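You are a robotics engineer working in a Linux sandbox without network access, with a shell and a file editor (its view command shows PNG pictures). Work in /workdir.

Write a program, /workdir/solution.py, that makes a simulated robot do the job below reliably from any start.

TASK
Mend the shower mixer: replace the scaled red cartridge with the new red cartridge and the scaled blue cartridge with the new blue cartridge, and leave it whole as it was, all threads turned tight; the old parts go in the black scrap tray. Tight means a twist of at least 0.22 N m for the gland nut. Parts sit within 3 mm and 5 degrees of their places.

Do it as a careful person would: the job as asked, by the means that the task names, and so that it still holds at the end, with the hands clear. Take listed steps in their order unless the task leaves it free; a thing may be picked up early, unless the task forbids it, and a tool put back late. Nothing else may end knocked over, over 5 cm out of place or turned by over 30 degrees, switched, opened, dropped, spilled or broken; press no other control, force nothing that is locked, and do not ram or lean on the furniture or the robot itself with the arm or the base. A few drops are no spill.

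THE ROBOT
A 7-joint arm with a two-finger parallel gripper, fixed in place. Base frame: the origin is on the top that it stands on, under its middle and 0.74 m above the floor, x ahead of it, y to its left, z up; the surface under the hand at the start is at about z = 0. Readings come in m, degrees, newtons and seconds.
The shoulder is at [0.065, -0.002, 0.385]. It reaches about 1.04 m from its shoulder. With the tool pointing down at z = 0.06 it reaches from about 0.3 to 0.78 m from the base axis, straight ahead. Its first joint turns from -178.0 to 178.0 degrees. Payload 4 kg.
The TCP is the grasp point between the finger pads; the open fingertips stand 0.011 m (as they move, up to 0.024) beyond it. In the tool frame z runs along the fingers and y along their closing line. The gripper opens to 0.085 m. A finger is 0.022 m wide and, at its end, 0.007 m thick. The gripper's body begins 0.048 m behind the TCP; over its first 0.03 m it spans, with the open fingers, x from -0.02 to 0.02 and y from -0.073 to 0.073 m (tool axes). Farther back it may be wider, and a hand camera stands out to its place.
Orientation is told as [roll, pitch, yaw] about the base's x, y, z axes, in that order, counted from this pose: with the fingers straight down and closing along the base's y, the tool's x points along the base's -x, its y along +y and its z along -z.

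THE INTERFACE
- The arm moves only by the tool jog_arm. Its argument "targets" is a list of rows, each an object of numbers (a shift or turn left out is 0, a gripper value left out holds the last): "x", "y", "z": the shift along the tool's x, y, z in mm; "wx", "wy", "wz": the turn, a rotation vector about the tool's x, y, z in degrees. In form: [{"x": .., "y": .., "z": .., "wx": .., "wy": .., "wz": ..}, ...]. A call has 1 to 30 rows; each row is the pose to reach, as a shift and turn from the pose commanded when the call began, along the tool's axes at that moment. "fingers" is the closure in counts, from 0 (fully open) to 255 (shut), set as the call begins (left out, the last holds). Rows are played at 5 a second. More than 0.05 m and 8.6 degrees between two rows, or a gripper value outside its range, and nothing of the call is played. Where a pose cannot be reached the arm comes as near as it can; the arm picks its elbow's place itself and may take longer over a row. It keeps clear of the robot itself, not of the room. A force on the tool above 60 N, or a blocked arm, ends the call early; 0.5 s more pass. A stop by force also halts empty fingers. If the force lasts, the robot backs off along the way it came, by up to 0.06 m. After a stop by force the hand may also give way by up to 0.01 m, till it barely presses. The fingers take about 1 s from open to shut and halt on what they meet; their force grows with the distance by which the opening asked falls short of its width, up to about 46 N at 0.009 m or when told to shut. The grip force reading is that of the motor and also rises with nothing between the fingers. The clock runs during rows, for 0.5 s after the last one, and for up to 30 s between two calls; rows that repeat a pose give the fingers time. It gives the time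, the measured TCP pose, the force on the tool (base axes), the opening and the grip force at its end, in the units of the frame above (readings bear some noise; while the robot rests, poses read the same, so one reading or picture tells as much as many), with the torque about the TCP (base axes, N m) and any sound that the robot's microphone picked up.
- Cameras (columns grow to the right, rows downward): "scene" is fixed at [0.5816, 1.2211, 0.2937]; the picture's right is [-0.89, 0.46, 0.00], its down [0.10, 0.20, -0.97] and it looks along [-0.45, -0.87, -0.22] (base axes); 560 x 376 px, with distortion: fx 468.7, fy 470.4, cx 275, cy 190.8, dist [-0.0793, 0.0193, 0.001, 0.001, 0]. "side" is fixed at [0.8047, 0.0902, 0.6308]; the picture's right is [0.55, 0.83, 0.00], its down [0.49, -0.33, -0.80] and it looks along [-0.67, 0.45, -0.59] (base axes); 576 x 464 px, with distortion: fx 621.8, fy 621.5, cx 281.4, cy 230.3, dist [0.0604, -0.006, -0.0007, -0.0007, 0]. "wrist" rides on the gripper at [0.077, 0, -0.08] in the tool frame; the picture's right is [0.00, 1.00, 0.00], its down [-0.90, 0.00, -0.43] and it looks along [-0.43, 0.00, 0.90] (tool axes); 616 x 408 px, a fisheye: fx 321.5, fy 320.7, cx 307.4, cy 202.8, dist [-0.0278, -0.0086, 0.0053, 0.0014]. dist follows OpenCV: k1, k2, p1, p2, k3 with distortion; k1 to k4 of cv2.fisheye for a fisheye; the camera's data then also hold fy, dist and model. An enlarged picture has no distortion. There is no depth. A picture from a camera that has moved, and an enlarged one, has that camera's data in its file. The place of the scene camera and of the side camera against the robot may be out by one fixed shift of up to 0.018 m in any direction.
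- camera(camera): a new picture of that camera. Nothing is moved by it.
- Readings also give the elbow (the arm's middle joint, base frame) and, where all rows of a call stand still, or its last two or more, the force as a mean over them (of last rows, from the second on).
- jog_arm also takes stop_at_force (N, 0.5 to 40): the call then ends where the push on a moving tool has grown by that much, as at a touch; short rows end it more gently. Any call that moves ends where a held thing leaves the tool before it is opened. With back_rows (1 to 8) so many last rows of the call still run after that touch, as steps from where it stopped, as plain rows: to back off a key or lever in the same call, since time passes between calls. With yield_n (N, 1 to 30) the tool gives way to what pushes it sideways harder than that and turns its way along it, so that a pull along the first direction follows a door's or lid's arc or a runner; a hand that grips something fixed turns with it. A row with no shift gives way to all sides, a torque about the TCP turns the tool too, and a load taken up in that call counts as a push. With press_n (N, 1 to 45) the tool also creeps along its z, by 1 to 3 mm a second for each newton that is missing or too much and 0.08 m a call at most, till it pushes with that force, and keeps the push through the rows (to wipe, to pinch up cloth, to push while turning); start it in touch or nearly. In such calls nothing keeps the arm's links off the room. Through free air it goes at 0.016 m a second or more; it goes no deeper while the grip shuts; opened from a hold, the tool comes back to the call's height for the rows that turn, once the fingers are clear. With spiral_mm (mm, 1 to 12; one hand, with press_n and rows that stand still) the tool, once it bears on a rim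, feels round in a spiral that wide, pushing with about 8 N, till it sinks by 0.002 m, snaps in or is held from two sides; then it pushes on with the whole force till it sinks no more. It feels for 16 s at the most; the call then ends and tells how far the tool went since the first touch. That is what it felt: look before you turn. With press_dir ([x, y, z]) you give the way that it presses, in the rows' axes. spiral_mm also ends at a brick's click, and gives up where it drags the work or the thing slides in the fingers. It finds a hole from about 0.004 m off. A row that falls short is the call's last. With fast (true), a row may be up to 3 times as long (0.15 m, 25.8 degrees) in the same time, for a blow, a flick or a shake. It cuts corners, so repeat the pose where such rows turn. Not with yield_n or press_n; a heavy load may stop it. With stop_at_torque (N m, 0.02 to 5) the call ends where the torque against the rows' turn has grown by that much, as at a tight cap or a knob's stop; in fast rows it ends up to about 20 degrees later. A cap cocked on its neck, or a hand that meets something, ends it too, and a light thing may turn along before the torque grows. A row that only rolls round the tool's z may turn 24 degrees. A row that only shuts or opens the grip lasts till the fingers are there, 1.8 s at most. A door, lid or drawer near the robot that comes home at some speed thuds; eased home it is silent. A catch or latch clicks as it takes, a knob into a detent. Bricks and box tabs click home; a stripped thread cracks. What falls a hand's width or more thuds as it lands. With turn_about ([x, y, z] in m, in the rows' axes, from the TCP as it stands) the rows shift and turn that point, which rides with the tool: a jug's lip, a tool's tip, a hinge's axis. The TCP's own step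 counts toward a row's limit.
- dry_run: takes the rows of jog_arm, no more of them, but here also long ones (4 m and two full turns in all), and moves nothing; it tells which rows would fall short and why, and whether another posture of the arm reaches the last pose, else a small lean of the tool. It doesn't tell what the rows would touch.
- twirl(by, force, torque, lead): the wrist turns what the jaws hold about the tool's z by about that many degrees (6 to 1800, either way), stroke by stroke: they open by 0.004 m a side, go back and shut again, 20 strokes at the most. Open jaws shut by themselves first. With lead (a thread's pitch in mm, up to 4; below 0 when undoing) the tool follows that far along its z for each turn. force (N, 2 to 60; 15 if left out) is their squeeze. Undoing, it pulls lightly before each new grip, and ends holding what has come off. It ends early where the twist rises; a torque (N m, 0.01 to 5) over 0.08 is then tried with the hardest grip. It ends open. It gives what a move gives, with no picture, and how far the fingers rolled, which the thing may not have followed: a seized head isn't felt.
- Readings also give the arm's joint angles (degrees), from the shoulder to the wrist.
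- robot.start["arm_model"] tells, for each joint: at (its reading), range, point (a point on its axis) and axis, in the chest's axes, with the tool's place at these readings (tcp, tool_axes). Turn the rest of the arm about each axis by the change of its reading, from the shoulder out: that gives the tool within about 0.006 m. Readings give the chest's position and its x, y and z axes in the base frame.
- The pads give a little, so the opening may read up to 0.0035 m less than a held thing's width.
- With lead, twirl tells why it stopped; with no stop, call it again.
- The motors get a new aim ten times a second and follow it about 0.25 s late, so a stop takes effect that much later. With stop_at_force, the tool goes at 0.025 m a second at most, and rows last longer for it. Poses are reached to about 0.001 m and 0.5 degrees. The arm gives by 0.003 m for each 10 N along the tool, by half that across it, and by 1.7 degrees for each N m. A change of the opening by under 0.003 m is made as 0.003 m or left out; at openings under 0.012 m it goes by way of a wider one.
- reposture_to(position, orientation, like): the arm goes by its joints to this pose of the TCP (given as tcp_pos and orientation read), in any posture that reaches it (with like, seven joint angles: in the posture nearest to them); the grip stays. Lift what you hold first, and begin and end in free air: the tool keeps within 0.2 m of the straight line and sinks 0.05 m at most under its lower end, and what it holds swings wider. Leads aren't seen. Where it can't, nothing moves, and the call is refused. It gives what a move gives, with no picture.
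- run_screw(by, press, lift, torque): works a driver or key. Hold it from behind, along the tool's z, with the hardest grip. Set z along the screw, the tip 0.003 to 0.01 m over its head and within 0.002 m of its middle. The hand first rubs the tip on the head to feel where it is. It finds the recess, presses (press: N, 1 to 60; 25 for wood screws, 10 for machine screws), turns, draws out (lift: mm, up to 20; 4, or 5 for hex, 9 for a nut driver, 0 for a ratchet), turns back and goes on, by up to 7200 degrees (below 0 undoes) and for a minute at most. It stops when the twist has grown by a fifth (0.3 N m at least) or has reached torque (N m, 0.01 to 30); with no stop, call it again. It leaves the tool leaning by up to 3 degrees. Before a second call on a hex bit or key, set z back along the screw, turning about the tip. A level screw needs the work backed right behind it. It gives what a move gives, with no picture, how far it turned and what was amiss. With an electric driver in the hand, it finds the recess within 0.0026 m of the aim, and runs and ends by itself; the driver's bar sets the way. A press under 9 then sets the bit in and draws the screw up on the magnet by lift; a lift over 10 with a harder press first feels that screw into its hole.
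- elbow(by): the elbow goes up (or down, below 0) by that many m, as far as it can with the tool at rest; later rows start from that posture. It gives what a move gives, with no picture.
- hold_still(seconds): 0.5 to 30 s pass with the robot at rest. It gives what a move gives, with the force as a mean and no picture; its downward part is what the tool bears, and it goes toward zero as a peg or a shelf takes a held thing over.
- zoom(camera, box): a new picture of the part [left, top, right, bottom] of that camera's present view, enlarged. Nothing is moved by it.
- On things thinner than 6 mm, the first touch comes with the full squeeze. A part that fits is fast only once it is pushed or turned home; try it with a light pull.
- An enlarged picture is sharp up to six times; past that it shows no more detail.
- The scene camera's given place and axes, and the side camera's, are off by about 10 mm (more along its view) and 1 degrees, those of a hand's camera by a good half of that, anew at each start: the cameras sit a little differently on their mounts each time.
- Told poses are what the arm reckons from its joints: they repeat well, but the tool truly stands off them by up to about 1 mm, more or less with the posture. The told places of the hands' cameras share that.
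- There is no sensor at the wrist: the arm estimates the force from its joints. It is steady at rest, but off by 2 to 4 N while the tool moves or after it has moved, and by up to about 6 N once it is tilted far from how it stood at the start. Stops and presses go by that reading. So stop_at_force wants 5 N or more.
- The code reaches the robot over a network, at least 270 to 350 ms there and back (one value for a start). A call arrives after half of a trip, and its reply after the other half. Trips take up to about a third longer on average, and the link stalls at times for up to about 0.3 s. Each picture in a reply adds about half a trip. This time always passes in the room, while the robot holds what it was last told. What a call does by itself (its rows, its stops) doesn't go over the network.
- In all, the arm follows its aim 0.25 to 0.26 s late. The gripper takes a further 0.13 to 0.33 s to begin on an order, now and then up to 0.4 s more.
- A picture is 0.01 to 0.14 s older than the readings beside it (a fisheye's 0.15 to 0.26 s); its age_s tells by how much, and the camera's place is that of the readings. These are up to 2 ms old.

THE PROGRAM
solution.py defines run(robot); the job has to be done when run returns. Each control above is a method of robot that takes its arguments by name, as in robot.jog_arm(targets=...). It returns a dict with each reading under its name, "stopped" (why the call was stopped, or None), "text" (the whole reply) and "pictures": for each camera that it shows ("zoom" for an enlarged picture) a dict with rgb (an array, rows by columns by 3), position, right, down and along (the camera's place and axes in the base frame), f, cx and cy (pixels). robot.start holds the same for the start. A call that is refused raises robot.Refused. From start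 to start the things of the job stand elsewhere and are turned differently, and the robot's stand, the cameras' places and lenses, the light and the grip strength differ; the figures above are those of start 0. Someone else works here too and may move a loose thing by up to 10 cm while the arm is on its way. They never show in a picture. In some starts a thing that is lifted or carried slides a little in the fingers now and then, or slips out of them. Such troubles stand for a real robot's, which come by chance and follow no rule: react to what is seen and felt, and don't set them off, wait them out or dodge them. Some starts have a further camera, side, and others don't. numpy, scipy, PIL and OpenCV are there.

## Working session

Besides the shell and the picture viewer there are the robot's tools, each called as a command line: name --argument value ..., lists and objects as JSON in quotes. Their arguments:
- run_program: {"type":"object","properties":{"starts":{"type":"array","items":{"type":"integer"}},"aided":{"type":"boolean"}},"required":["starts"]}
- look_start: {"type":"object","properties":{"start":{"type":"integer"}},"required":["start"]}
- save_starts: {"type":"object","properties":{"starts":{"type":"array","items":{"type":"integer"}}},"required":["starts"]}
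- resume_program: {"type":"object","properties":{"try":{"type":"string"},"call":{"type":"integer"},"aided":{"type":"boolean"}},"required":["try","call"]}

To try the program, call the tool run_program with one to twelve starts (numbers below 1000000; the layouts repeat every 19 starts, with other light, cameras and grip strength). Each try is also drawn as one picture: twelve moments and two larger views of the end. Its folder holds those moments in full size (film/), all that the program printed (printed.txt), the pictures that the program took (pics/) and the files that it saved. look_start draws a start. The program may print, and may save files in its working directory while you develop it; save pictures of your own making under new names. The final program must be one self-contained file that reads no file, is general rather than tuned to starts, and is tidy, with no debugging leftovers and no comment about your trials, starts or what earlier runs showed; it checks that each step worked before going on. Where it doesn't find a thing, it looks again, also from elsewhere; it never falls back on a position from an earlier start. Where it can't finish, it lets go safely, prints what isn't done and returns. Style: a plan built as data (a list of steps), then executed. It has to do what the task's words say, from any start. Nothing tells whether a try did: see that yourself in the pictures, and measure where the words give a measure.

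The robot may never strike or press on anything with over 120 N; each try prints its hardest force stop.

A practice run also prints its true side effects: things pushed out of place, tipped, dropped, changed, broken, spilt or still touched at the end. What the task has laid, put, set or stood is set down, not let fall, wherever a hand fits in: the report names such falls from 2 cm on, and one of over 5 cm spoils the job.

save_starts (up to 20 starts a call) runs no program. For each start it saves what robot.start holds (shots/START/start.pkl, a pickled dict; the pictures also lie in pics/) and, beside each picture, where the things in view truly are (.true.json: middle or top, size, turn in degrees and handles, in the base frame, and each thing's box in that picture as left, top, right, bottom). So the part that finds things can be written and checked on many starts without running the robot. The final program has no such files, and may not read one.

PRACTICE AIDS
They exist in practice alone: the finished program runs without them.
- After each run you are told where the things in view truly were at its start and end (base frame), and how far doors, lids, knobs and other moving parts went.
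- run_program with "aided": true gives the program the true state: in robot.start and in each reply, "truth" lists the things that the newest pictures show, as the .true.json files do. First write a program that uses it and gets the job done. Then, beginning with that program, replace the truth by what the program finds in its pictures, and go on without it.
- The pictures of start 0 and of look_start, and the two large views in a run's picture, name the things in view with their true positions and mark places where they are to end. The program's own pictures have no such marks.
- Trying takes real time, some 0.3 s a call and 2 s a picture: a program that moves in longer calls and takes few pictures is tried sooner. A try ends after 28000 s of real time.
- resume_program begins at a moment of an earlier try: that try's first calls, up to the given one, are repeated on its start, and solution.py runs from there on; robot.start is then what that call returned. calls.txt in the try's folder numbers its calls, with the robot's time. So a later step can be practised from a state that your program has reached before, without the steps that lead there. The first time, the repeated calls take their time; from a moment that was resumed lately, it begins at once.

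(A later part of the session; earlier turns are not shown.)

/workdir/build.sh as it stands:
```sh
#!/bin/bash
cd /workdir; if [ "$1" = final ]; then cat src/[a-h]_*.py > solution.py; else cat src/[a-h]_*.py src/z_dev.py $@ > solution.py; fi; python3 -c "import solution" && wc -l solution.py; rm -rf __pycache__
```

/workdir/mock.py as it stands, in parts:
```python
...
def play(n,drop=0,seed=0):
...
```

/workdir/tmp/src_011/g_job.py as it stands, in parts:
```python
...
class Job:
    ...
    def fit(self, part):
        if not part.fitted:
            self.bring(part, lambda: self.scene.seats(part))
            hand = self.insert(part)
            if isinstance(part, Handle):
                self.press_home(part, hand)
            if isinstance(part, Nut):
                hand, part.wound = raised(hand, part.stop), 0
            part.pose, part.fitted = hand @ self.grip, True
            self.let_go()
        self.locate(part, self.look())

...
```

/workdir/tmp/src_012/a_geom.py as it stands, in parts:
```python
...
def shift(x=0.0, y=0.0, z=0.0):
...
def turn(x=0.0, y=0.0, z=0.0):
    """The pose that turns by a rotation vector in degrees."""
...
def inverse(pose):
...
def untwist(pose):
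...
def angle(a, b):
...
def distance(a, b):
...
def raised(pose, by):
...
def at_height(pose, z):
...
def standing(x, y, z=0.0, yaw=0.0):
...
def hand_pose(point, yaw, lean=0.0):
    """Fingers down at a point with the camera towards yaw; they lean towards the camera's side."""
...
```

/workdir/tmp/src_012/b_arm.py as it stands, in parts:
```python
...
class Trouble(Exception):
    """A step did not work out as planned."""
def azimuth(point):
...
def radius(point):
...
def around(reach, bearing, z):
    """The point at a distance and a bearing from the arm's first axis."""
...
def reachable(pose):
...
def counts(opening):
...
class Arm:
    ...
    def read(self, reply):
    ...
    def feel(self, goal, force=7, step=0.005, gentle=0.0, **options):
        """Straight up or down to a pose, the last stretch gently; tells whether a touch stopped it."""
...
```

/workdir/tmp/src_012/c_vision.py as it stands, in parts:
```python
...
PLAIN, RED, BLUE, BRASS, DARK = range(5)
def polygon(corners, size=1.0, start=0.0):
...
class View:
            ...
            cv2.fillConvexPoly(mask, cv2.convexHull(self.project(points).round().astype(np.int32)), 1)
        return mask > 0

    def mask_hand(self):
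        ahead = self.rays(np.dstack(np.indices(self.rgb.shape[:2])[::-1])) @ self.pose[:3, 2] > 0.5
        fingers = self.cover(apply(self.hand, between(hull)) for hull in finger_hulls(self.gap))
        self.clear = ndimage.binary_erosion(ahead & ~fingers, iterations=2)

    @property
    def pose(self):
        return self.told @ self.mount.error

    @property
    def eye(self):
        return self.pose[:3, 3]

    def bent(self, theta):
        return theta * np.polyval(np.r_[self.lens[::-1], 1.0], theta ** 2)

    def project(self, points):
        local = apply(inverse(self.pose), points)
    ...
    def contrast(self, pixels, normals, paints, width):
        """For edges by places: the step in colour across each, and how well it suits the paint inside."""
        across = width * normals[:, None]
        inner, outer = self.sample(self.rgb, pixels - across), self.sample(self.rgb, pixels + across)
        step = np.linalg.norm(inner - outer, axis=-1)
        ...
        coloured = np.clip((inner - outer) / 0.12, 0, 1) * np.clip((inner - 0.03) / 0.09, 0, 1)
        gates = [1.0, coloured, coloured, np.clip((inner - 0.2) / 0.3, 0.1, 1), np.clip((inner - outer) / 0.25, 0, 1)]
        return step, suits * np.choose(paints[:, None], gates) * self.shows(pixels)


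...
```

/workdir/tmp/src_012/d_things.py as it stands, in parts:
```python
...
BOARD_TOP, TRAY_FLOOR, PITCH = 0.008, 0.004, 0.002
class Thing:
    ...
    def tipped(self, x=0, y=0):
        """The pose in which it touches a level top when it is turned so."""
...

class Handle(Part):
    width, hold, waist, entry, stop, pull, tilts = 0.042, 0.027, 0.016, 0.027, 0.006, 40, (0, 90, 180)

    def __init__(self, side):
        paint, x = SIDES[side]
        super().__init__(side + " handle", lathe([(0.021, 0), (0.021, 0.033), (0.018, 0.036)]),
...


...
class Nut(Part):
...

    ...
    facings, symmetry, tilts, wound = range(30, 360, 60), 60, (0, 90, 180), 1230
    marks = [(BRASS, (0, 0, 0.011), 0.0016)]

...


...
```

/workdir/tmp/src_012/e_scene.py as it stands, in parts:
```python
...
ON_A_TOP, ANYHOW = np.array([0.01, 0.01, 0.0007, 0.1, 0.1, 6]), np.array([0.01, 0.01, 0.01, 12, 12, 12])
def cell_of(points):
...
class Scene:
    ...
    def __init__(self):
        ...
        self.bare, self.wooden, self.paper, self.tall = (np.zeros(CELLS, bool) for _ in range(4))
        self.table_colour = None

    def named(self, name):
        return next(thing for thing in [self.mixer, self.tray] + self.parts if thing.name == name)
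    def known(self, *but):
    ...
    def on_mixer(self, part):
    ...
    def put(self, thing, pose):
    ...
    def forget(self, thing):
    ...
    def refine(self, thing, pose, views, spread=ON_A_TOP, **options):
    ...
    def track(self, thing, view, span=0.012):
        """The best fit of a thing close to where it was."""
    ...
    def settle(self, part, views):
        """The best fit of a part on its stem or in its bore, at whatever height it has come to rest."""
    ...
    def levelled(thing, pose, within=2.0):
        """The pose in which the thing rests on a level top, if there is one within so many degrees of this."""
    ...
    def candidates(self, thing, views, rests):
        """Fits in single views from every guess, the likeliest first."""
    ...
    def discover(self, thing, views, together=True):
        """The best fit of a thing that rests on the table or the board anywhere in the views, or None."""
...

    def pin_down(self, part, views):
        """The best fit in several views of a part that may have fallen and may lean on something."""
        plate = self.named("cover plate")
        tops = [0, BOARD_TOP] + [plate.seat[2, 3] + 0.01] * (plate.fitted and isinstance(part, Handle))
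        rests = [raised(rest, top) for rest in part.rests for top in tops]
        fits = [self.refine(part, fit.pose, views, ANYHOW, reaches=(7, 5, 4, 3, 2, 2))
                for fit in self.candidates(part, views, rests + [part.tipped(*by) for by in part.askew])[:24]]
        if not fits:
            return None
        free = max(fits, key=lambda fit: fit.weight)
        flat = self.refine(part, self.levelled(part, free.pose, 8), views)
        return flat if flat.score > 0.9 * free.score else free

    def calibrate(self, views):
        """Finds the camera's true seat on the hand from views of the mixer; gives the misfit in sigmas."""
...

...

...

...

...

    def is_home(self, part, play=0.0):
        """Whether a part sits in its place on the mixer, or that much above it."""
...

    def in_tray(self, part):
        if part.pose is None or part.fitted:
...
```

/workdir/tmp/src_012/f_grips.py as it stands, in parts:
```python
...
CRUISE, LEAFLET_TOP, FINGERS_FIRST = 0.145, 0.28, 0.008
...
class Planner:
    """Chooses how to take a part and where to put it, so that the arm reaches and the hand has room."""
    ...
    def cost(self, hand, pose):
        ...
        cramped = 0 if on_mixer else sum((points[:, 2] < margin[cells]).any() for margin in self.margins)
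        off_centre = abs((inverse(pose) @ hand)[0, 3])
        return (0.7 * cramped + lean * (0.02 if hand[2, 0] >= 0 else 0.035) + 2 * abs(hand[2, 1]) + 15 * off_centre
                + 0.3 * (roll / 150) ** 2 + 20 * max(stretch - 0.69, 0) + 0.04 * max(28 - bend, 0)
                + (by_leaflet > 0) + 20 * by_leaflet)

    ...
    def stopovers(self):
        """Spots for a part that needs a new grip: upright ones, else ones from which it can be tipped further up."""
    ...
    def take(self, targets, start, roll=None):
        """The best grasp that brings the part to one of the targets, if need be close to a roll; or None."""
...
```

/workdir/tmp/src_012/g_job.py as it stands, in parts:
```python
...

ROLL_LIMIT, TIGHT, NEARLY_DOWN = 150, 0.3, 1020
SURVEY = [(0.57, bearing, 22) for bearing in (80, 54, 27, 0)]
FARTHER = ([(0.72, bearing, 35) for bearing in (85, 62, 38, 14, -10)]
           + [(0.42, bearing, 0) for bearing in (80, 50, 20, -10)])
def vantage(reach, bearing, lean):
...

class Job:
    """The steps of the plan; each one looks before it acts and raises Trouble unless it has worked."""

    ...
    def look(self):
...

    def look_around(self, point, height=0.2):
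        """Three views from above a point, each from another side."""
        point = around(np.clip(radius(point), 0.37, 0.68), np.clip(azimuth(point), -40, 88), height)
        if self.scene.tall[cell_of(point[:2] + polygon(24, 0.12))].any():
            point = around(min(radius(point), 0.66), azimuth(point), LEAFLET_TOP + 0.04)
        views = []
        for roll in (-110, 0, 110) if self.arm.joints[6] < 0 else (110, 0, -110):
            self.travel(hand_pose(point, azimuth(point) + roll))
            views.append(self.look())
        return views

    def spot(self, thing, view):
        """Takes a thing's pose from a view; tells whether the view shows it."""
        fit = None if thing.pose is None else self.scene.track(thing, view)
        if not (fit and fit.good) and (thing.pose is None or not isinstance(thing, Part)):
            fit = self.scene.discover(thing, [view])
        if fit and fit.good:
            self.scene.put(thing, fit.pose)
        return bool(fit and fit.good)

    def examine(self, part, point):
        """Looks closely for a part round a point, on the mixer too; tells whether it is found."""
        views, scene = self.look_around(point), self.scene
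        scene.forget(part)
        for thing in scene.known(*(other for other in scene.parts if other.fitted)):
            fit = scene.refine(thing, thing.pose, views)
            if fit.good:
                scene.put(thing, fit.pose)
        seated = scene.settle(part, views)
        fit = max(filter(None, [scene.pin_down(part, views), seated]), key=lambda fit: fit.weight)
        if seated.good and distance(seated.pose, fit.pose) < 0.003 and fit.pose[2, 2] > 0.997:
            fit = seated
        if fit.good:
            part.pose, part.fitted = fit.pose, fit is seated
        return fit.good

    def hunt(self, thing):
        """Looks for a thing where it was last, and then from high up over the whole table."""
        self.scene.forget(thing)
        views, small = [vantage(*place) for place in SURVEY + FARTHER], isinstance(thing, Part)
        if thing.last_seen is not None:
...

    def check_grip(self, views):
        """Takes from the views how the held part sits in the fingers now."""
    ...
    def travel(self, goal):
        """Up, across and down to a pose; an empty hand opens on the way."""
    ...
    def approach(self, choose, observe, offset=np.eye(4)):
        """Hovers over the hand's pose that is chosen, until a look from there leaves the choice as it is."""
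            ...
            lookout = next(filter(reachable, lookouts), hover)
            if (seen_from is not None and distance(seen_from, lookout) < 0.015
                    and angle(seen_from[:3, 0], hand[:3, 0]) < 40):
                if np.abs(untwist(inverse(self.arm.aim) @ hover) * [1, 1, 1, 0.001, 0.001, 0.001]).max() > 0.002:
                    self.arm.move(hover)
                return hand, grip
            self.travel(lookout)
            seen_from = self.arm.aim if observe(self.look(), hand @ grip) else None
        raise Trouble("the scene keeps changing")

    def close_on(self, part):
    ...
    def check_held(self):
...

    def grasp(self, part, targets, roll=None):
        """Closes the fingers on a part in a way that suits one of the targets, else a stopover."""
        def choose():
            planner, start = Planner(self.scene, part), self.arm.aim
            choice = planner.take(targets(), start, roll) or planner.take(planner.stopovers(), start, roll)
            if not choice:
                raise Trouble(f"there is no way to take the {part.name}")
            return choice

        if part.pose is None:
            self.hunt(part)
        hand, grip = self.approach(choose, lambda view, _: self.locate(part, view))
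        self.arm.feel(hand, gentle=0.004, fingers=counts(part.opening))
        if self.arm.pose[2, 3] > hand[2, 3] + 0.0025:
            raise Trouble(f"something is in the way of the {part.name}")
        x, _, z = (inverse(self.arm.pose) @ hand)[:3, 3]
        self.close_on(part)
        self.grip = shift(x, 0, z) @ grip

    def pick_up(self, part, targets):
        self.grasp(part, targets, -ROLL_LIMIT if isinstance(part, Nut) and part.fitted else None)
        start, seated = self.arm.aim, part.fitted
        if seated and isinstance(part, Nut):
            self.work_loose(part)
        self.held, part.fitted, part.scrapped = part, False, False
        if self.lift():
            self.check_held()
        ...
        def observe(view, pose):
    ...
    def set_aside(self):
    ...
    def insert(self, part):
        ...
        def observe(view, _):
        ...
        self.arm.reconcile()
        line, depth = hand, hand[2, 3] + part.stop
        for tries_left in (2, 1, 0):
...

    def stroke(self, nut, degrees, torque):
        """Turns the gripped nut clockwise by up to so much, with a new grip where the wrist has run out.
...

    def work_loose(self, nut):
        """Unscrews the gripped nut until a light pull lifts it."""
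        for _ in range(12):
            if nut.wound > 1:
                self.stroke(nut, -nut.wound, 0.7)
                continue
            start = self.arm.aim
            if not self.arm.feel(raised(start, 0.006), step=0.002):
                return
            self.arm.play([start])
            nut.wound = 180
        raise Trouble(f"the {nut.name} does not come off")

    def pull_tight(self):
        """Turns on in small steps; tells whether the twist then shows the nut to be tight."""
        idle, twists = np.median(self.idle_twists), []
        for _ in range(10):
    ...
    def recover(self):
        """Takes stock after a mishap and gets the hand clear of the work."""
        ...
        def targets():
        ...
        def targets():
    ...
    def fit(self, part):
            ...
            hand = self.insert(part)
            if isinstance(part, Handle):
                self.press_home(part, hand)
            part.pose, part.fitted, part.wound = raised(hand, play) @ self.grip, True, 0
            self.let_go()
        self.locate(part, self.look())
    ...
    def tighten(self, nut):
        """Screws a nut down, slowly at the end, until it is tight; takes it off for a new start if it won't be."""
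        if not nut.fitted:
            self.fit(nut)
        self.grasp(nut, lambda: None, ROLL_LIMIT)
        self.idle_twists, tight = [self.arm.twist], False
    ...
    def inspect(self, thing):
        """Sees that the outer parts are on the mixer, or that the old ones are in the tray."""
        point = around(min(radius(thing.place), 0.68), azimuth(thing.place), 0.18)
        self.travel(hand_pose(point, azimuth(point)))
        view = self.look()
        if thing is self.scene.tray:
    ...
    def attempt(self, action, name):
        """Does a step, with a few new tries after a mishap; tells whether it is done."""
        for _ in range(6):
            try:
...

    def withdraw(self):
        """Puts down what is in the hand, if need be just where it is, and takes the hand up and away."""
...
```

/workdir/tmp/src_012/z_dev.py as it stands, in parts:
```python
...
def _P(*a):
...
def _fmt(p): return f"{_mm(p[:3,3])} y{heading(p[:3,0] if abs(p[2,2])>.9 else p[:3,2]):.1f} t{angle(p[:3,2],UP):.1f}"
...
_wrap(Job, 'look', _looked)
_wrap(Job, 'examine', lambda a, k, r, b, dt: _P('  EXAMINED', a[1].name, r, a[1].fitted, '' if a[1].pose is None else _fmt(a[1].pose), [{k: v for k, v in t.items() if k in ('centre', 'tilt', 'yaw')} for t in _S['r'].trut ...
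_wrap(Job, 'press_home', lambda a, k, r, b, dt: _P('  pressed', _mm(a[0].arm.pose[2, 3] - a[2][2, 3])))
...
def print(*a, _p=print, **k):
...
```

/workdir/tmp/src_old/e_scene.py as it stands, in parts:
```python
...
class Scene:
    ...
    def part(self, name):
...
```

```bash
cd /workdir && cat tmp/ed.py && cat > tmp/e1.py <<'E'
exec(open('tmp/ed.py').read())
def rep(f, a, b):
    s = open('src/' + f).read(); assert s.count(a) == 1, (f, s.count(a), a); open('src/' + f, 'w').write(s.replace(a, b))
def span(f, a, z, b):
    s = open('src/' + f).read(); i = s.index(a); j = s.index(z, i); open('src/' + f, 'w').write(s[:i] + b + s[j:])
rep('c_vision.py', '''        """For edges by places: the step in colour across each, and how well it suits the paint inside."""''',
 '''        """For edges by places: the step in colour across each, and how well it suits the paint inside.

        Metal mirrors whatever is round it, so any colour suits it."""''')
rep('c_vision.py', "gates = [1.0, coloured, coloured, np.clip((inner - 0.2) / 0.3, 0.1, 1), np.clip((inner - outer) / 0.25, 0, 1)]",
 "gates = [1.0, coloured, coloured, 1.0, np.clip((inner - outer) / 0.25, 0, 1)]")
rep('c_vision.py', '''    @property
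    def good(self):
        return self.score > 0.4 and self.count >= 30
''', '''    @property
    def good(self):
        """Enough for a thing that was expected there."""
        return self.score > 0.44 and self.count >= 30

    @property
    def sure(self):
        return self.score > 0.57 and self.count >= 30
''')
rep('d_things.py', "    marks = [(BRASS, (0, 0, 0.011), 0.0016)]", "    marks = [(BRASS, (0, 0, 0.011), 0.0016), (PLAIN, (0, 0, 0.011), 0.0018)]")
rep('d_things.py', '''class Handle(Part):
''', '''class Handle(Part):
    """snapped: whether it has been pressed onto its stem and not been pulled since."""

    snapped = True
''')
rep('e_scene.py', '''        self.table_colour = None

''', '''        self.table_colour, self.balked = None, []

''')
span('e_scene.py', '    def pin_down(', '    def calibrate(', '''    def pin_down(self, part, views):
        """The best fit in several views of a part that may have fallen, onto its seat or against something."""
        plate = self.named("cover plate")
        tops = [0, BOARD_TOP] + [plate.seat[2, 3] + 0.01] * (plate.fitted and isinstance(part, Handle))
        rests = [raised(rest, top) for rest in part.rests for top in tops]
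        found = self.candidates(part, views, rests + [part.tipped(*by) for by in part.askew])
        free = sorted((self.refine(part, fit.pose, views, ANYHOW, reaches=(7, 5, 4, 3, 2, 2)) for fit in found[:24]),
                      key=lambda fit: -fit.weight)
        flat = [self.refine(part, self.levelled(part, fit.pose, 20), views) for fit in free[:3] + found[:3]]
        ranked = ([(fit.weight, fit) for fit in free] + [(fit.weight * 1.08, fit) for fit in flat]
                  + [(fit.weight * 1.15, fit) for fit in [self.settle(part, views)]])
        return max(ranked, key=lambda pair: pair[0])[1]

''')
span('e_scene.py', '    def is_home(', '    def in_tray(', '''    def on_stem(self, part, play):
        """Whether a part is in line with its seat, and at most that much above it."""
        pose = inverse(part.seat) @ self.on_mixer(part)
        return bool(np.hypot(*pose[:2, 3]) < 0.003 and -0.004 < pose[2, 3] < play + 0.0025 and pose[2, 2] > 0.997)

    def is_home(self, part, play=0.0):
        return part.fitted and self.on_stem(part, play) and (not isinstance(part, Handle) or part.snapped)

''')
rep('f_grips.py', '''        off_centre = abs((inverse(pose) @ hand)[0, 3])
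''', '''        off_centre = abs((inverse(pose) @ hand)[0, 3])
        balked = sum(distance(hand, other) < 0.015 and abs(hand[:3, 1] @ other[:3, 1]) > 0.9
                     and angle(hand[:3, 2], other[:3, 2]) < 15 for other in self.scene.balked)
''')
rep('f_grips.py', "+ (by_leaflet > 0) + 20 * by_leaflet)", "+ (by_leaflet > 0) + 20 * by_leaflet + 3 * balked)")
rep('g_job.py', '''class Job:
''', '''def facing(point, roll, height):
    """A pose of the hand that points at a place on the table from a height, as upright as the arm's reach allows."""
    bearing = np.clip(azimuth(point), -40, 88)
    poses = (standing(*around(reach, bearing, 0), bearing) @ turn(y=-lean) @ hand_pose((0, 0, height), roll)
             for reach in np.arange(max(radius(point), 0.37), 0.3, -0.02) for lean in (0, 12, 24))
    return next(pose for pose in poses if reachable(pose) and reachable(raised(pose, 0.02)))


class Job:
''')
span('g_job.py', '    def look_around(', '    def check_grip(', '''    def look_around(self, point, height=0.2):
        """Three views from above a point, each from another side."""
        if self.scene.tall[cell_of(facing(point, 0, height)[:2, 3] + polygon(24, 0.12))].any():
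            height = LEAFLET_TOP + 0.05
        views = []
        for roll in (-110, 0, 110) if self.arm.joints[6] < 0 else (110, 0, -110):
            self.travel(facing(point, roll, height))
            views.append(self.look())
        return views

    def examine(self, part, point):
        """The best fit of a part in close views round a point."""
        views = self.look_around(point)
        for thing in self.scene.known(*(other for other in self.scene.parts if other.fitted)):
            fit = self.scene.refine(thing, thing.pose, views)
            if fit.sure:
                self.scene.put(thing, fit.pose)
        return self.scene.pin_down(part, views)

    def sightings(self, thing):
        """Fits of a thing from ever more places: where it was last, then from high up over the whole table."""
        vantages, small = [vantage(*place) for place in SURVEY + FARTHER], isinstance(thing, Part)
        if thing.last_seen is not None:
            vantages.sort(key=lambda pose: np.linalg.norm((pose[:3, 3] - thing.last_seen)[:2]))
            if small:
                fit = self.examine(thing, thing.last_seen)
                far = np.linalg.norm((fit.pose[:3, 3] - thing.last_seen)[:2]) > 0.13
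                yield self.examine(thing, fit.pose[:3, 3]) if far and fit.good else fit
        for pose in vantages:
            self.travel(pose)
            fit = self.scene.discover(thing, [self.look()])
            if fit and fit.good:
                yield self.examine(thing, fit.pose[:3, 3]) if small else fit

    def hunt(self, thing):
        """Takes the first sure sighting of a thing, else the best one."""
        self.scene.forget(thing)
        fits = []
        for fit in filter(lambda fit: fit.good, self.sightings(thing)):
            fits.append(fit)
            if fit.sure or thing.last_seen is not None and np.linalg.norm(fit.pose[:3, 3] - thing.last_seen) < 0.003:
                fits = [fit]
                break
        if not fits:
            raise Trouble(f"the {thing.name} is nowhere in sight")
        self.scene.put(thing, max(fits, key=lambda fit: fit.weight).pose)
        thing.fitted = isinstance(thing, Part) and self.scene.on_stem(thing, thing.entry)

    def locate(self, thing, view):
        """Takes a thing's pose from a view, else hunts for it; tells whether it is where the view was aimed."""
        scene = self.scene
        if thing.fitted and not self.locate(scene.mixer, view):
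            return False
        fit = scene.settle(thing, [view]) if thing.fitted else scene.track(thing, view)
        if not (fit.sure or isinstance(thing, Part)):
            fit = max(filter(None, [fit, scene.discover(thing, [view])]), key=lambda fit: fit.weight)
        if fit.sure or fit.good and (thing.fitted or not isinstance(thing, Part)):
            scene.put(thing, fit.pose)
            return True
        before = thing.pose
        self.hunt(thing)
        return distance(before, thing.pose) < 0.003

''')
span('g_job.py', '            if (seen_from is not None', '        raise Trouble("the scene keeps', '''            if (seen_from is not None and distance(seen_from, lookout) < 0.015
                    and angle(seen_from[:3, 0], hand[:3, 0]) < 40):
                if np.abs(untwist(inverse(self.arm.aim) @ hover) * [1, 1, 1, 0.001, 0.001, 0.001]).max() > 0.002:
                    self.travel(hover)
                return hand, grip
            self.travel(lookout)
            seen_from = lookout if observe(self.look(), hand @ grip) else None
''')
span('g_job.py', '    def grasp(', '    def pick_up(', '''    def grasp(self, part, targets, roll=None):
        """Closes the fingers on a part in a way that suits one of the targets, else a stopover."""
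        seated = part.fitted

        def choose():
            if part.fitted != seated:
                raise Trouble(f"the {part.name} is not where it was")
            planner, start = Planner(self.scene, part), self.arm.aim
            choice = planner.take(targets(), start, roll) or planner.take(planner.stopovers(), start, roll)
            if not choice:
                self.scene.forget(part)
                raise Trouble(f"there is no way to take the {part.name}")
            return choice

        hand, grip = self.approach(choose, lambda view, _: self.locate(part, view))
        self.scene.balked.append(hand)
        self.arm.feel(hand, gentle=0.004, fingers=counts(part.opening))
        if self.arm.pose[2, 3] > hand[2, 3] + 0.0025:
            raise Trouble(f"something is in the way of the {part.name}")
        x, _, z = (inverse(self.arm.pose) @ hand)[:3, 3]
        self.close_on(part)
        self.scene.balked.clear()
        self.grip = shift(x, 0, z) @ grip

''')
rep('g_job.py', '''        self.held, part.fitted, part.scrapped = part, False, False
''', '''        if isinstance(part, Handle):
            part.snapped = False
        self.held, part.fitted, part.scrapped = part, False, False
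''')
span('g_job.py', '        line, depth = hand', '    def stroke(', '''        line, self.arm.heard = hand, ""
        for tries_left in (2, 1, 0):
            self.arm.feel(at_height(line, hand[2, 3] - 0.007), step=0.003, gentle=0.016 + part.stop)
            self.check_held()
            height = self.arm.pose[2, 3] - hand[2, 3]
            if height < -0.0045:
                raise Trouble(f"the {part.name} has missed its seat")
            if height < part.stop + 0.0025:
                return hand
            if tries_left:
                self.arm.play([self.arm.aim] * 2, press_n=8, spiral_mm=2, press_dir=list(-self.arm.aim[2, :3]))
                line = self.arm.aim
        raise Trouble(f"the {part.name} does not go on")

    def press_home(self, handle, hand):
        """Pushes a handle down in small steps until it snaps onto its stem."""
        while "snap" not in self.arm.heard and self.arm.push < 45 and self.arm.aim[2, 3] > hand[2, 3] - 0.022:
            self.arm.play([raised(self.arm.aim, -0.0025)])
        handle.snapped = "snap" in self.arm.heard or abs(self.arm.pose[2, 3] - hand[2, 3]) < 0.0015
        self.arm.play([at_height(self.arm.aim, self.arm.pose[2, 3])])
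        if not handle.snapped:
            raise Trouble(f"the {handle.name} did not snap on")

''')
span('g_job.py', '    def work_loose(', '    def pull_tight(', '''    def work_loose(self, nut):
        """Unscrews the gripped nut until a light pull lifts it; a thread that has only just caught is run in first."""
        for _ in range(14):
            if nut.wound > 1:
                if self.stroke(nut, -nut.wound, 0.7) and nut.wound < 400:
                    nut.wound = 0
                continue
            start = self.arm.aim
            if not self.arm.feel(raised(start, 0.006), step=0.002):
                return
            self.arm.play([start])
            self.stroke(nut, 70, TIGHT)
            nut.wound = 240
        raise Trouble(f"the {nut.name} does not come off")

''')
rep('g_job.py', "ROLL_LIMIT, TIGHT, NEARLY_DOWN = 150, 0.3, 1020", "ROLL_LIMIT, TIGHT, NEARLY_DOWN = 150, 0.38, 1020")
rep('g_job.py', '''            part.pose, part.fitted, part.wound = raised(hand, play) @ self.grip, True, 0
''', '''            if isinstance(part, Nut):
                part.wound = 0
            part.pose, part.fitted = raised(hand, play) @ self.grip, True
''')
rep('g_job.py', '''        point = around(min(radius(thing.place), 0.68), azimuth(thing.place), 0.18)
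        self.travel(hand_pose(point, azimuth(point)))
''', '''        self.travel(facing(thing.place, 0, 0.2))
''')
rep('g_job.py', '''        if not nut.fitted:
            self.fit(nut)
''', '''        if not self.scene.is_home(nut, nut.stop):
            self.fit(nut)
''')
span('g_job.py', '        for _ in range(6):', '    def withdraw(', '''        thing = self.scene.named(name)
        for count in range(8):
            try:
                if self.held and count % 3 == 2:
                    self.set_aside()
                if thing.pose is None and thing.last_seen is not None:
                    self.hunt(thing)
                getattr(self, action)(thing)
                return True
            except (Trouble, self.robot.Refused) as trouble:
                print(f"{action} {name}: {trouble}")
            with contextlib.suppress(Trouble, self.robot.Refused):
                self.recover()
        return False

''')
rep('z_dev.py', "_P('  EXAMINED', a[1].name, r, a[1].fitted, '' if a[1].pose is None else _fmt(a[1].pose), [", "_P('  EXAMINED', a[1].name, f's{r.score:.2f} n{r.count}', _fmt(r.pose), [")
E
python3 tmp/e1.py && ./build.sh && cat mock.py
```

```text
def sub(f,a,b,n=1):
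    s=open(f).read(); assert s.count(a)>=1,(f,a); open(f,'w').write(s.replace(a,b) if n==0 else s.replace(a,b,n))
def cut(f,a,b,new):
    s=open(f).read(); i=s.index(a); j=s.index(b,i) if b else len(s); open(f,'w').write(s[:i]+new+s[j:])
1771 solution.py
import sys,json,types
from dev import *
def layout(s):
    T={}
    for f in glob.glob(f'shots/{s}/pics/*.true.json'):
        d=json.load(open(f))
        for t in (d if isinstance(d,list) else d.get('things',d)): T[t['name']]=t
    return T
import pickle
class Fake:
    class Refused(Exception): pass
    def __init__(s,n,drop=0,seed=0):
        s.rng=np.random.default_rng(seed); s.drop=drop
        st=pickle.load(open(f'shots/{n}/start.pkl','rb')); s.start=st; a=Arm(s); s.pose=a.pose.copy(); s.gap=.085; s.t=0; s.calls=0; s.pics=0
        T={}
        for k in (n,n+19,n+38):
            if glob.glob(f'shots/{k}'): T.update(layout(k))
        s.T=T; s.w=w=Scene(); m=T['shower mixer body']; w.put(w.mixer,standing(*m['centre'][:2],0,m['yaw']))
        t=T['black scrap tray']; w.put(w.tray,standing(*t['top'][:2],0,t['yaw']))
        for c in ('new red cartridge','new blue cartridge'):
            t=T[c]; p=w.named(c)
            p.pose=standing(*t['centre'][:2],t['centre'][2]-.035) if t['tilt']<10 else standing(*t['centre'][:2],0,s.rng.uniform(0,360))@shift(-.035)@p.rests[1]
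        for p in w.parts:
            if isinstance(p,Nut): p.wound=1090; p.pose=p.pose@turn(z=s.rng.uniform(0,60))
        s.held=None; s.q7=st['joint angles'][6]; s.tz=0; s.fz=0; s.worst=[9,9,0]; s.dl=s.q7+wrap(polar(s.pose)[3]-s.q7)
    def reply(s,stopped=None,heard=''):
        R=s.pose[:3,:3]@np.diag([-1.,1,-1])
        return dict(tcp_pos=s.pose[:3,3].round(4),orientation=Rotation.from_matrix(R).as_euler('xyz',degrees=True).round(1),finger_gap=s.gap,grasp_force=45*bool(s.held),force=[0,0,s.fz],torque=[0,0,s.tz],stopped=stopped,text='left the tool' if stopped=='slipped' else '',heard=heard,**{'joint angles':[0]*6+[s.q7]})
    def hold_still(s,seconds): return s.reply()
    def elbow(s,by): return s.reply()
    def support(s,p):
        seat=s.w.mixer.pose@p.seat
        if np.linalg.norm((seat-p.pose)[:2,3])<.003: return seat[2,3]+(p.stop if isinstance(p,Nut) else 0),True
        if (np.abs(apply(inverse(s.w.tray.pose),p.place)[:2])<.05).all(): return .004,False
        return 0,False
    def jog_arm(s,targets,fingers=None,fast=False,stop_at_force=None,stop_at_torque=None,**k):
        s.calls+=1; s.t+=.9; assert 1<=len(targets)<=30; heard=''
        if fingers is not None:
            want=.085*(1-fingers/255)
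            if want>s.gap: 
                if s.held:
                    p=s.held; z,seat=s.support(p); h=lowest(p.pose,p.shape.corners)-z
                    if h>.002: print('   released',p.name,'from',round(h,4))
                    p.fitted=seat
                s.held=None; s.gap=want
            elif not s.held:
                s.gap=want
                for p in s.w.parts:
                    c=apply(inverse(s.pose)@p.pose,[(0,0,z) for z in np.linspace(0,p.shape.corners[:,2].max(),80)])
                    if want<p.width and ((np.abs(c[:,0])<.011)&(np.abs(c[:,1])<.005)&(c[:,2]<finger_reach(p.width))&(c[:,2]>-.012)).sum()>=8:
                        if not s.held or p.width>s.held.width: s.held=p
                if s.held: s.gap=s.held.width; s.g=inverse(s.pose)@s.held.pose
            if targets==[{}]: s.t+=.7
        start=getattr(s,'cmd',s.pose); prev=start
        for r in targets:
            P=start@shift(*[r.get(a,0)/1000 for a in 'xyz'])@turn(*[r.get(a,0) for a in('wx','wy','wz')])
            d=untwist(inverse(prev)@P); rot=np.linalg.norm(d[3:]); pure=np.linalg.norm(d[3:5])<.01
            assert np.linalg.norm(d[:3])<(.15 if fast else .05) and rot<(25.8 if fast else 24 if pure else 8.6),(d,fast)
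            s.t+=max(.2,np.linalg.norm(d[:3])/.025 if stop_at_force else 0); prev=P
            st,b,ro=posture(P); s.dl+=wrap(polar(P)[3]-s.dl)
            if s.calls>3 and (st>.7305 or abs(ro)>165): print('   FAR',round(st,4),round(ro),np.round(P[:3,3],3),round(angle(P[:3,2],-UP)),[x.name for x in __import__('traceback').extract_stack()][-7:-2])
            if s.calls>3:
                s.worst=[min(s.worst[0],round(.735-st,3)),min(s.worst[1],round(b)),max(s.worst[2],round(abs(ro)),round(abs(s.dl)))]
            s.q7=s.dl+wrap(ro-s.dl); s.pose=s.cmd=P; s.fz=0
            p=s.held
            if p:
                p.pose=P@s.g
                if isinstance(p,Nut) and p.fitted and (p.wound>0 or d[5]>1):
                    p.wound+=d[5]; s.tz=max(0,p.wound-1087)*.09
                    if stop_at_torque and d[5]>0 and s.tz>stop_at_torque: 
                        back=p.wound-1085; p.wound=1085; s.pose=s.cmd=P@turn(z=-back); s.tz=0; return s.reply('torque')
                    continue
                z,seat=s.support(p); h=lowest(p.pose,p.shape.corners)-z
                if h>.004: p.fitted=False
                if h<0:
                    s.pose=raised(P,-h); p.pose=s.pose@s.g; s.fz=-h*2400
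                    if isinstance(p,Handle) and seat and s.fz>20: heard='snap'
                    if stop_at_force and s.fz>stop_at_force: s.cmd=s.pose; return s.reply('force')
                if fast and s.rng.random()<s.drop:
                    rest=p.rests[s.rng.integers(len(p.rests))]
                    while True:
                        q=p.place[:2]+s.rng.normal(0,.1,2)
                        if all(np.linalg.norm(q-o.place[:2])>(.16 if o is s.w.mixer or isinstance(o,(Plate,Tray)) or isinstance(p,Plate) else .08) for o in s.w.known(p)) and .3<radius(q)<.8 and -15<azimuth(q)<88: break
                    p.pose=standing(*q,0,s.rng.uniform(0,360))@rest; s.held=None; s.gap=0; print('   DROP',p.name,fmt(p.pose),round(radius(q),2),round(azimuth(q))); return s.reply('slipped')
            if fast:
                pts=apply(P,hand_cloud(s.gap)[::5]) 
                if pts[:,2].min()<.125 and abs(d[0])+abs(d[1])>.01 and np.linalg.norm((P-start)[:2,3])>.02: print('   low',round(pts[:,2].min(),3))
        return s.reply(heard=heard)
class F:
    good=True; score=1; weight=1
    def __init__(s,p): s.pose=p.copy()
def play(n,drop=0,seed=0):
    r=Fake(n,drop,seed); w=r.w
    def look(j):
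        r.pics+=1; r.t+=.6
        if j.held: j.held.pose=j.arm.pose@j.grip
        return types.SimpleNamespace(hand=j.arm.pose)
    Job.look=look; Job.look_closer=lambda j,v,*a:[v]
    def true(t):
        p=w.named(t.name).pose
        return F(p)
    Scene.track=lambda s,t,v:true(t); Scene.discover=lambda s,t,v,**k:true(t); Scene.pin_down=lambda s,t,v:true(t); Scene.refine=lambda s,t,p,v:true(t); Scene.settle=lambda s,t,v:true(t) if w.named(t.name).fitted else types.SimpleNamespace(good=False,weight=0); Scene.in_hand=lambda s,t,v:true(t)
    Scene.calibrate=lambda s,v:0; Scene.learn_table=lambda s,v:0; Scene.is_bare=lambda *a:True
    def mg(s,v):
        c=s.cells.reshape(*CELLS,3); m=w.mixer.pose; l=apply(inverse(m),c); s.bare=(l[...,1]>-.2)&(l[...,1]<.2)&(np.abs(l[...,0])<.5)
        L=r.T.get('mixer leaflet')
        if L: s.tall=np.linalg.norm(c[...,:2]-L['centre'][:2],axis=2)<.12; s.bare&=~s.tall
    Scene.map_ground=mg
    sd=Job.set_down
    def set_down(j,*a,**k):
        p=j.held; sd(j,*a,**k)
        if V or not p.upright: print('     down',p.name,fmt(p.pose),'lean',round(angle(j.arm.aim[:3,2],-UP)))
    Job.set_down=set_down
    t0=time.time(); run(r); Job.set_down=sd
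    print(n,'t',round(r.t),'calls',r.calls,'pics',r.pics,'cpu',round(time.time()-t0),'worst',r.worst,[p.name for p in w.parts if p.fitted!=(not p.name.startswith('scaled'))])
V=False
if __name__=='__main__':
    V='v' in sys.argv[1]; drop=float(sys.argv[2])
    for n in sys.argv[3:]: play(int(n)%19,drop,int(n))
```

```bash
cd /workdir; ls; wc -l src/*.py; cat build.sh
```

```text
bench.py
build.sh
dev.py
dims.py
dv.py
lib0.py
mock.py
mont.py
pics
rec.py
runs
shots
solution.py
src
start0
t1.py
t2.py
t3.py
t4.py
tmp
  103 src/a_geom.py
  174 src/b_arm.py
  315 src/c_vision.py
  134 src/d_things.py
  337 src/e_scene.py
  121 src/f_grips.py
  504 src/g_job.py
   67 src/x_exp.py
   18 src/y_drop.py
   83 src/z_dev.py
 1856 total
#!/bin/bash
cd /workdir; if [ "$1" = final ]; then cat src/[a-h]_*.py > solution.py; else cat src/[a-h]_*.py src/z_dev.py $@ > solution.py; fi; python3 -c "import solution" && wc -l solution.py; rm -rf __pycache__
```

```bash
cd /workdir; cat src/a_geom.py src/b_arm.py
```

```text
import contextlib
import copy
import itertools

import cv2
import numpy as np
from scipy import ndimage
from scipy.optimize import least_squares
from scipy.spatial.transform import Rotation

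# ---------------------------------------------------------------- geometry

UP = np.array([0.0, 0.0, 1.0])


def unit(v):
    v = np.asarray(v, float)
    return v / np.maximum(np.linalg.norm(v, axis=-1, keepdims=True), 1e-12)


def shift(x=0.0, y=0.0, z=0.0):
    pose = np.eye(4)
    pose[:3, 3] = x, y, z
    return pose


def turn(x=0.0, y=0.0, z=0.0):
    """The pose that turns by a rotation vector in degrees."""
    pose = np.eye(4)
    pose[:3, :3] = cv2.Rodrigues(np.radians([float(x), float(y), float(z)]))[0]
    return pose


def inverse(pose):
    out = np.eye(4)
    out[:3, :3] = pose[:3, :3].T
    out[:3, 3] = -pose[:3, :3].T @ pose[:3, 3]
    return out


def apply(pose, points):
    return np.asarray(points, float) @ pose[:3, :3].T + pose[:3, 3]


def rotvec(pose):
    return Rotation.from_matrix(pose[:3, :3]).as_rotvec(degrees=True)


def twist(six):
    """The pose for a shift in m and a turn in degrees."""
    return shift(*six[:3]) @ turn(*six[3:])


def untwist(pose):
    return np.r_[pose[:3, 3], rotvec(pose)]


def heading(v):
    return float(np.degrees(np.arctan2(v[1], v[0])))


def direction(degrees):
    return np.array([np.cos(np.radians(degrees)), np.sin(np.radians(degrees)), 0.0])


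def wrap(degrees, period=360.0):
    return (degrees + period / 2) % period - period / 2


def angle(a, b):
    return float(np.degrees(np.arccos(np.clip(unit(a) @ unit(b), -1, 1))))


def distance(a, b):
    return float(np.linalg.norm(a[:3, 3] - b[:3, 3]))


def raised(pose, by):
    return shift(z=by) @ pose


def at_height(pose, z):
    return raised(pose, z - pose[2, 3])


def lowest(pose, points):
    return float(apply(pose, points)[:, 2].min())


def between(corners):
    """A convex body's corners and points on the lines that join them."""
    return np.vstack([(s * corners[:, None] + (1 - s) * corners[None]).reshape(-1, 3) for s in (0, 0.25, 0.5)])


def standing(x, y, z=0.0, yaw=0.0):
    return shift(x, y, z) @ turn(z=yaw)


def hand_pose(point, yaw, lean=0.0):
    """Fingers down at a point with the camera towards yaw; they lean towards the camera's side."""
    return shift(*point) @ turn(z=yaw) @ turn(x=180) @ turn(y=lean)


# ---------------------------------------------------------------- the arm

SHOULDER = np.array([0.06, 0.0, 0.385])
UPPER_ARM, FOREARM, WRIST_TO_TCP = 0.4208, 0.3143, 0.3095
FULL_OPENING = 0.085


class Trouble(Exception):
    """A step did not work out as planned."""


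def azimuth(point):
    return heading(np.asarray(point)[:2] - SHOULDER[:2])


def radius(point):
    return float(np.linalg.norm(np.asarray(point)[:2] - SHOULDER[:2]))


def around(reach, bearing, z):
    """The point at a distance and a bearing from the arm's first axis."""
    return np.r_[(SHOULDER + reach * direction(bearing))[:2], z]


def wrist_of(pose):
    return pose[:3, 3] - WRIST_TO_TCP * pose[:3, 2]


def posture(pose):
    """For the elbow-up posture: the stretch in m, the wrist's bend and the last joint's angle.

    A hand that points straight down needs no bend to keep its wrist from flipping."""
    reach = wrist_of(pose) - SHOULDER
    stretch = np.linalg.norm(reach)
    line = reach / stretch
    cosine = np.clip((FOREARM ** 2 + stretch ** 2 - UPPER_ARM ** 2) / (2 * FOREARM * stretch), -1, 1)
    forearm = cosine * line - np.sqrt(1 - cosine ** 2) * unit(UP - line * line[2])
    bend = angle(forearm, pose[:3, 2])
    if angle(pose[:3, 2], -UP) < 3:
        return stretch, max(bend, 20), polar(pose)[3]
    return stretch, bend, heading(forearm @ pose[:3, :3])


def reachable(pose):
    stretch, bend, roll = posture(pose)
    return (0.265 < stretch < 0.729 and 14 < bend < 110 and abs(roll) < 155 and radius(wrist_of(pose)) > 0.24
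            and abs(wrap(roll - polar(pose)[3])) < 75)


def polar(pose):
    """The wrist's distance and bearing, the TCP's height, and the hand's roll and tilt against that bearing."""
    wrist = wrist_of(pose)
    local = turn(z=-azimuth(wrist)) @ pose
    tilt = unit([local[1, 2], -local[0, 2]]) * angle(local[:3, 2], -UP)
    return np.r_[radius(wrist), azimuth(wrist), pose[2, 3], heading((turn(*-tilt) @ local)[:3, 0]), tilt]


def from_polar(values):
    reach, bearing, z, roll = values[:4]
    pose = turn(z=bearing) @ turn(*values[4:]) @ turn(z=roll) @ turn(x=180)
    pose[:3, 3] = around(reach, bearing, 0) + WRIST_TO_TCP * pose[:3, 2]
    return at_height(pose, z)


def glide(start, end):
    """Poses between two sets of polar values that ease in and out."""
    fine = [from_polar(start + s * (end - start)) for s in np.linspace(0, 1, 9)]
    rows = 8 * max(max(distance(a, b) / 0.045, np.linalg.norm(rotvec(inverse(a) @ b)) / 16)
                   for a, b in zip(fine, fine[1:]))
    weights = np.ones(1) if rows < 0.5 else np.r_[0.5, np.ones(int(rows)), 0.5]
    return [from_polar(start + s * (end - start)) for s in np.cumsum(weights) / weights.sum()]


def finger_reach(opening):
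    """How far the fingertips stand beyond the TCP."""
    link, shut = 0.0574, -0.101
    sine = shut + opening / 2 / link
    return 0.024 + link * (np.sqrt(1 - sine ** 2) - np.sqrt(1 - shut ** 2))


def counts(opening):
    return int(np.clip(round(255 * (1 - opening / FULL_OPENING)), 0, 255))


class Arm:
    """Moves the robot by poses in the base frame; aim is the commanded pose and pose the measured one."""

    def __init__(self, robot):
        self.robot, self.heard = robot, ""
        self.read(robot.start)
        self.aim = self.pose.copy()

    def read(self, reply):
        self.reply = reply
        self.pose = shift(*reply["tcp_pos"])
        self.pose[:3, :3] = (Rotation.from_euler("xyz", reply["orientation"], degrees=True).as_matrix()
                             @ np.diag([-1.0, 1.0, -1.0]))
        self.gap, self.joints = reply["finger_gap"], reply["joint angles"]
        self.push, self.twist = reply["force"][2], reply["torque"][2]
        self.heard += str(reply.get("heard", ""))

    def play(self, poses, **options):
        """Runs through the poses; tells whether the arm was stopped on the way."""
        for first in range(0, len(poses), 30):
            start, chunk = self.aim, poses[first:first + 30]
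            steps = [untwist(inverse(start) @ pose) * [1000, 1000, 1000, 1, 1, 1] for pose in chunk]
            rows = [dict(zip(("x", "y", "z", "wx", "wy", "wz"), map(float, step))) for step in steps]
            self.read(self.robot.jog_arm(targets=rows, **options))
            if "out of reach" in self.reply["text"]:
                self.aim = self.pose.copy()
                raise Trouble("a pose was out of reach")
            if "left the tool" in self.reply["text"]:
                self.aim = self.pose.copy()
                raise Trouble("the load slipped")
            if self.reply["stopped"]:
                self.aim = self.nearest([start] + chunk)
                return True
            self.aim = self.pose.copy() if "press_n" in options else chunk[-1]
        return False

    def nearest(self, poses):
        """The pose on a path that lies closest to where the tool has stopped."""
        scale = np.array([1, 1, 1, 0.002, 0.002, 0.002])
        best = 0.004, self.pose.copy()
        for a, b in zip(poses, poses[1:]):
            line, here = (untwist(inverse(a) @ pose) * scale for pose in (b, self.pose))
            s = np.clip(line @ here / max(line @ line, 1e-12), 0, 1)
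            if np.linalg.norm(here - s * line) < best[0]:
                best = np.linalg.norm(here - s * line), a @ twist(s * line / scale)
        return best[1]

    def move(self, *goals, **options):
        """Through free air, by way of each goal, turning the way that the last joint allows."""
        poses, here = [], polar(self.aim)
        here[3] = self.joints[6] + wrap(here[3] - self.joints[6])
        for goal in goals:
            there = polar(goal)
            roll = here[3] if abs(wrap(there[3] - here[3])) < 12 else posture(goal)[2]
            there[3] = roll + wrap(there[3] - roll)
            if goal is goals[-1] or np.abs(there - here).max() > 0.001:
                poses += poses[-1:] + glide(here, there)
                here = there
        if self.play(poses, fast=True, **options):
            raise Trouble(self.reply["stopped"])
        self.reconcile()

    def reconcile(self):
        """In free air the readings scatter about the commanded pose; a wide miss means that a stop has reset it."""
        miss = untwist(inverse(self.aim) @ self.pose)
        wide = np.linalg.norm(miss[:3]) > 0.0012 or np.linalg.norm(miss[3:]) > 0.5
        self.aim = self.aim @ twist(miss * (1 if wide else 0.4))

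    def feel(self, goal, force=7, step=0.005, gentle=0.0, **options):
        """Straight up or down to a pose, the last stretch gently; tells whether a touch stopped it."""
        start, end = self.aim[2, 3], goal[2, 3]
        brake = end - np.sign(end - start) * min(gentle, abs(end - start))
        heights = np.r_[np.linspace(start, brake, 1 + int(np.ceil(abs(brake - start) / step)))[1:],
                        np.linspace(brake, end, 1 + int(np.ceil(abs(end - brake) / 0.002)))[1:]]
        return self.play([at_height(goal, height) for height in heights], stop_at_force=force, **options)

    def roll(self, degrees, lead=0.0, step=15, **options):
        """Turns clockwise about the fingers' line, and follows a thread with that lead."""
        turns = np.linspace(0, degrees, 1 + int(np.ceil(abs(degrees) / step)))[1:]
        return self.play([self.aim @ turn(z=by) @ shift(z=lead * by / 360) for by in turns], **options)

    def grip(self, opening):
        self.read(self.robot.jog_arm(targets=[{}], fingers=counts(opening)))

    def raise_elbow(self):
        if abs(self.joints[2]) > 40:
            self.read(self.robot.elbow(by=0.2))
            self.reconcile()
```

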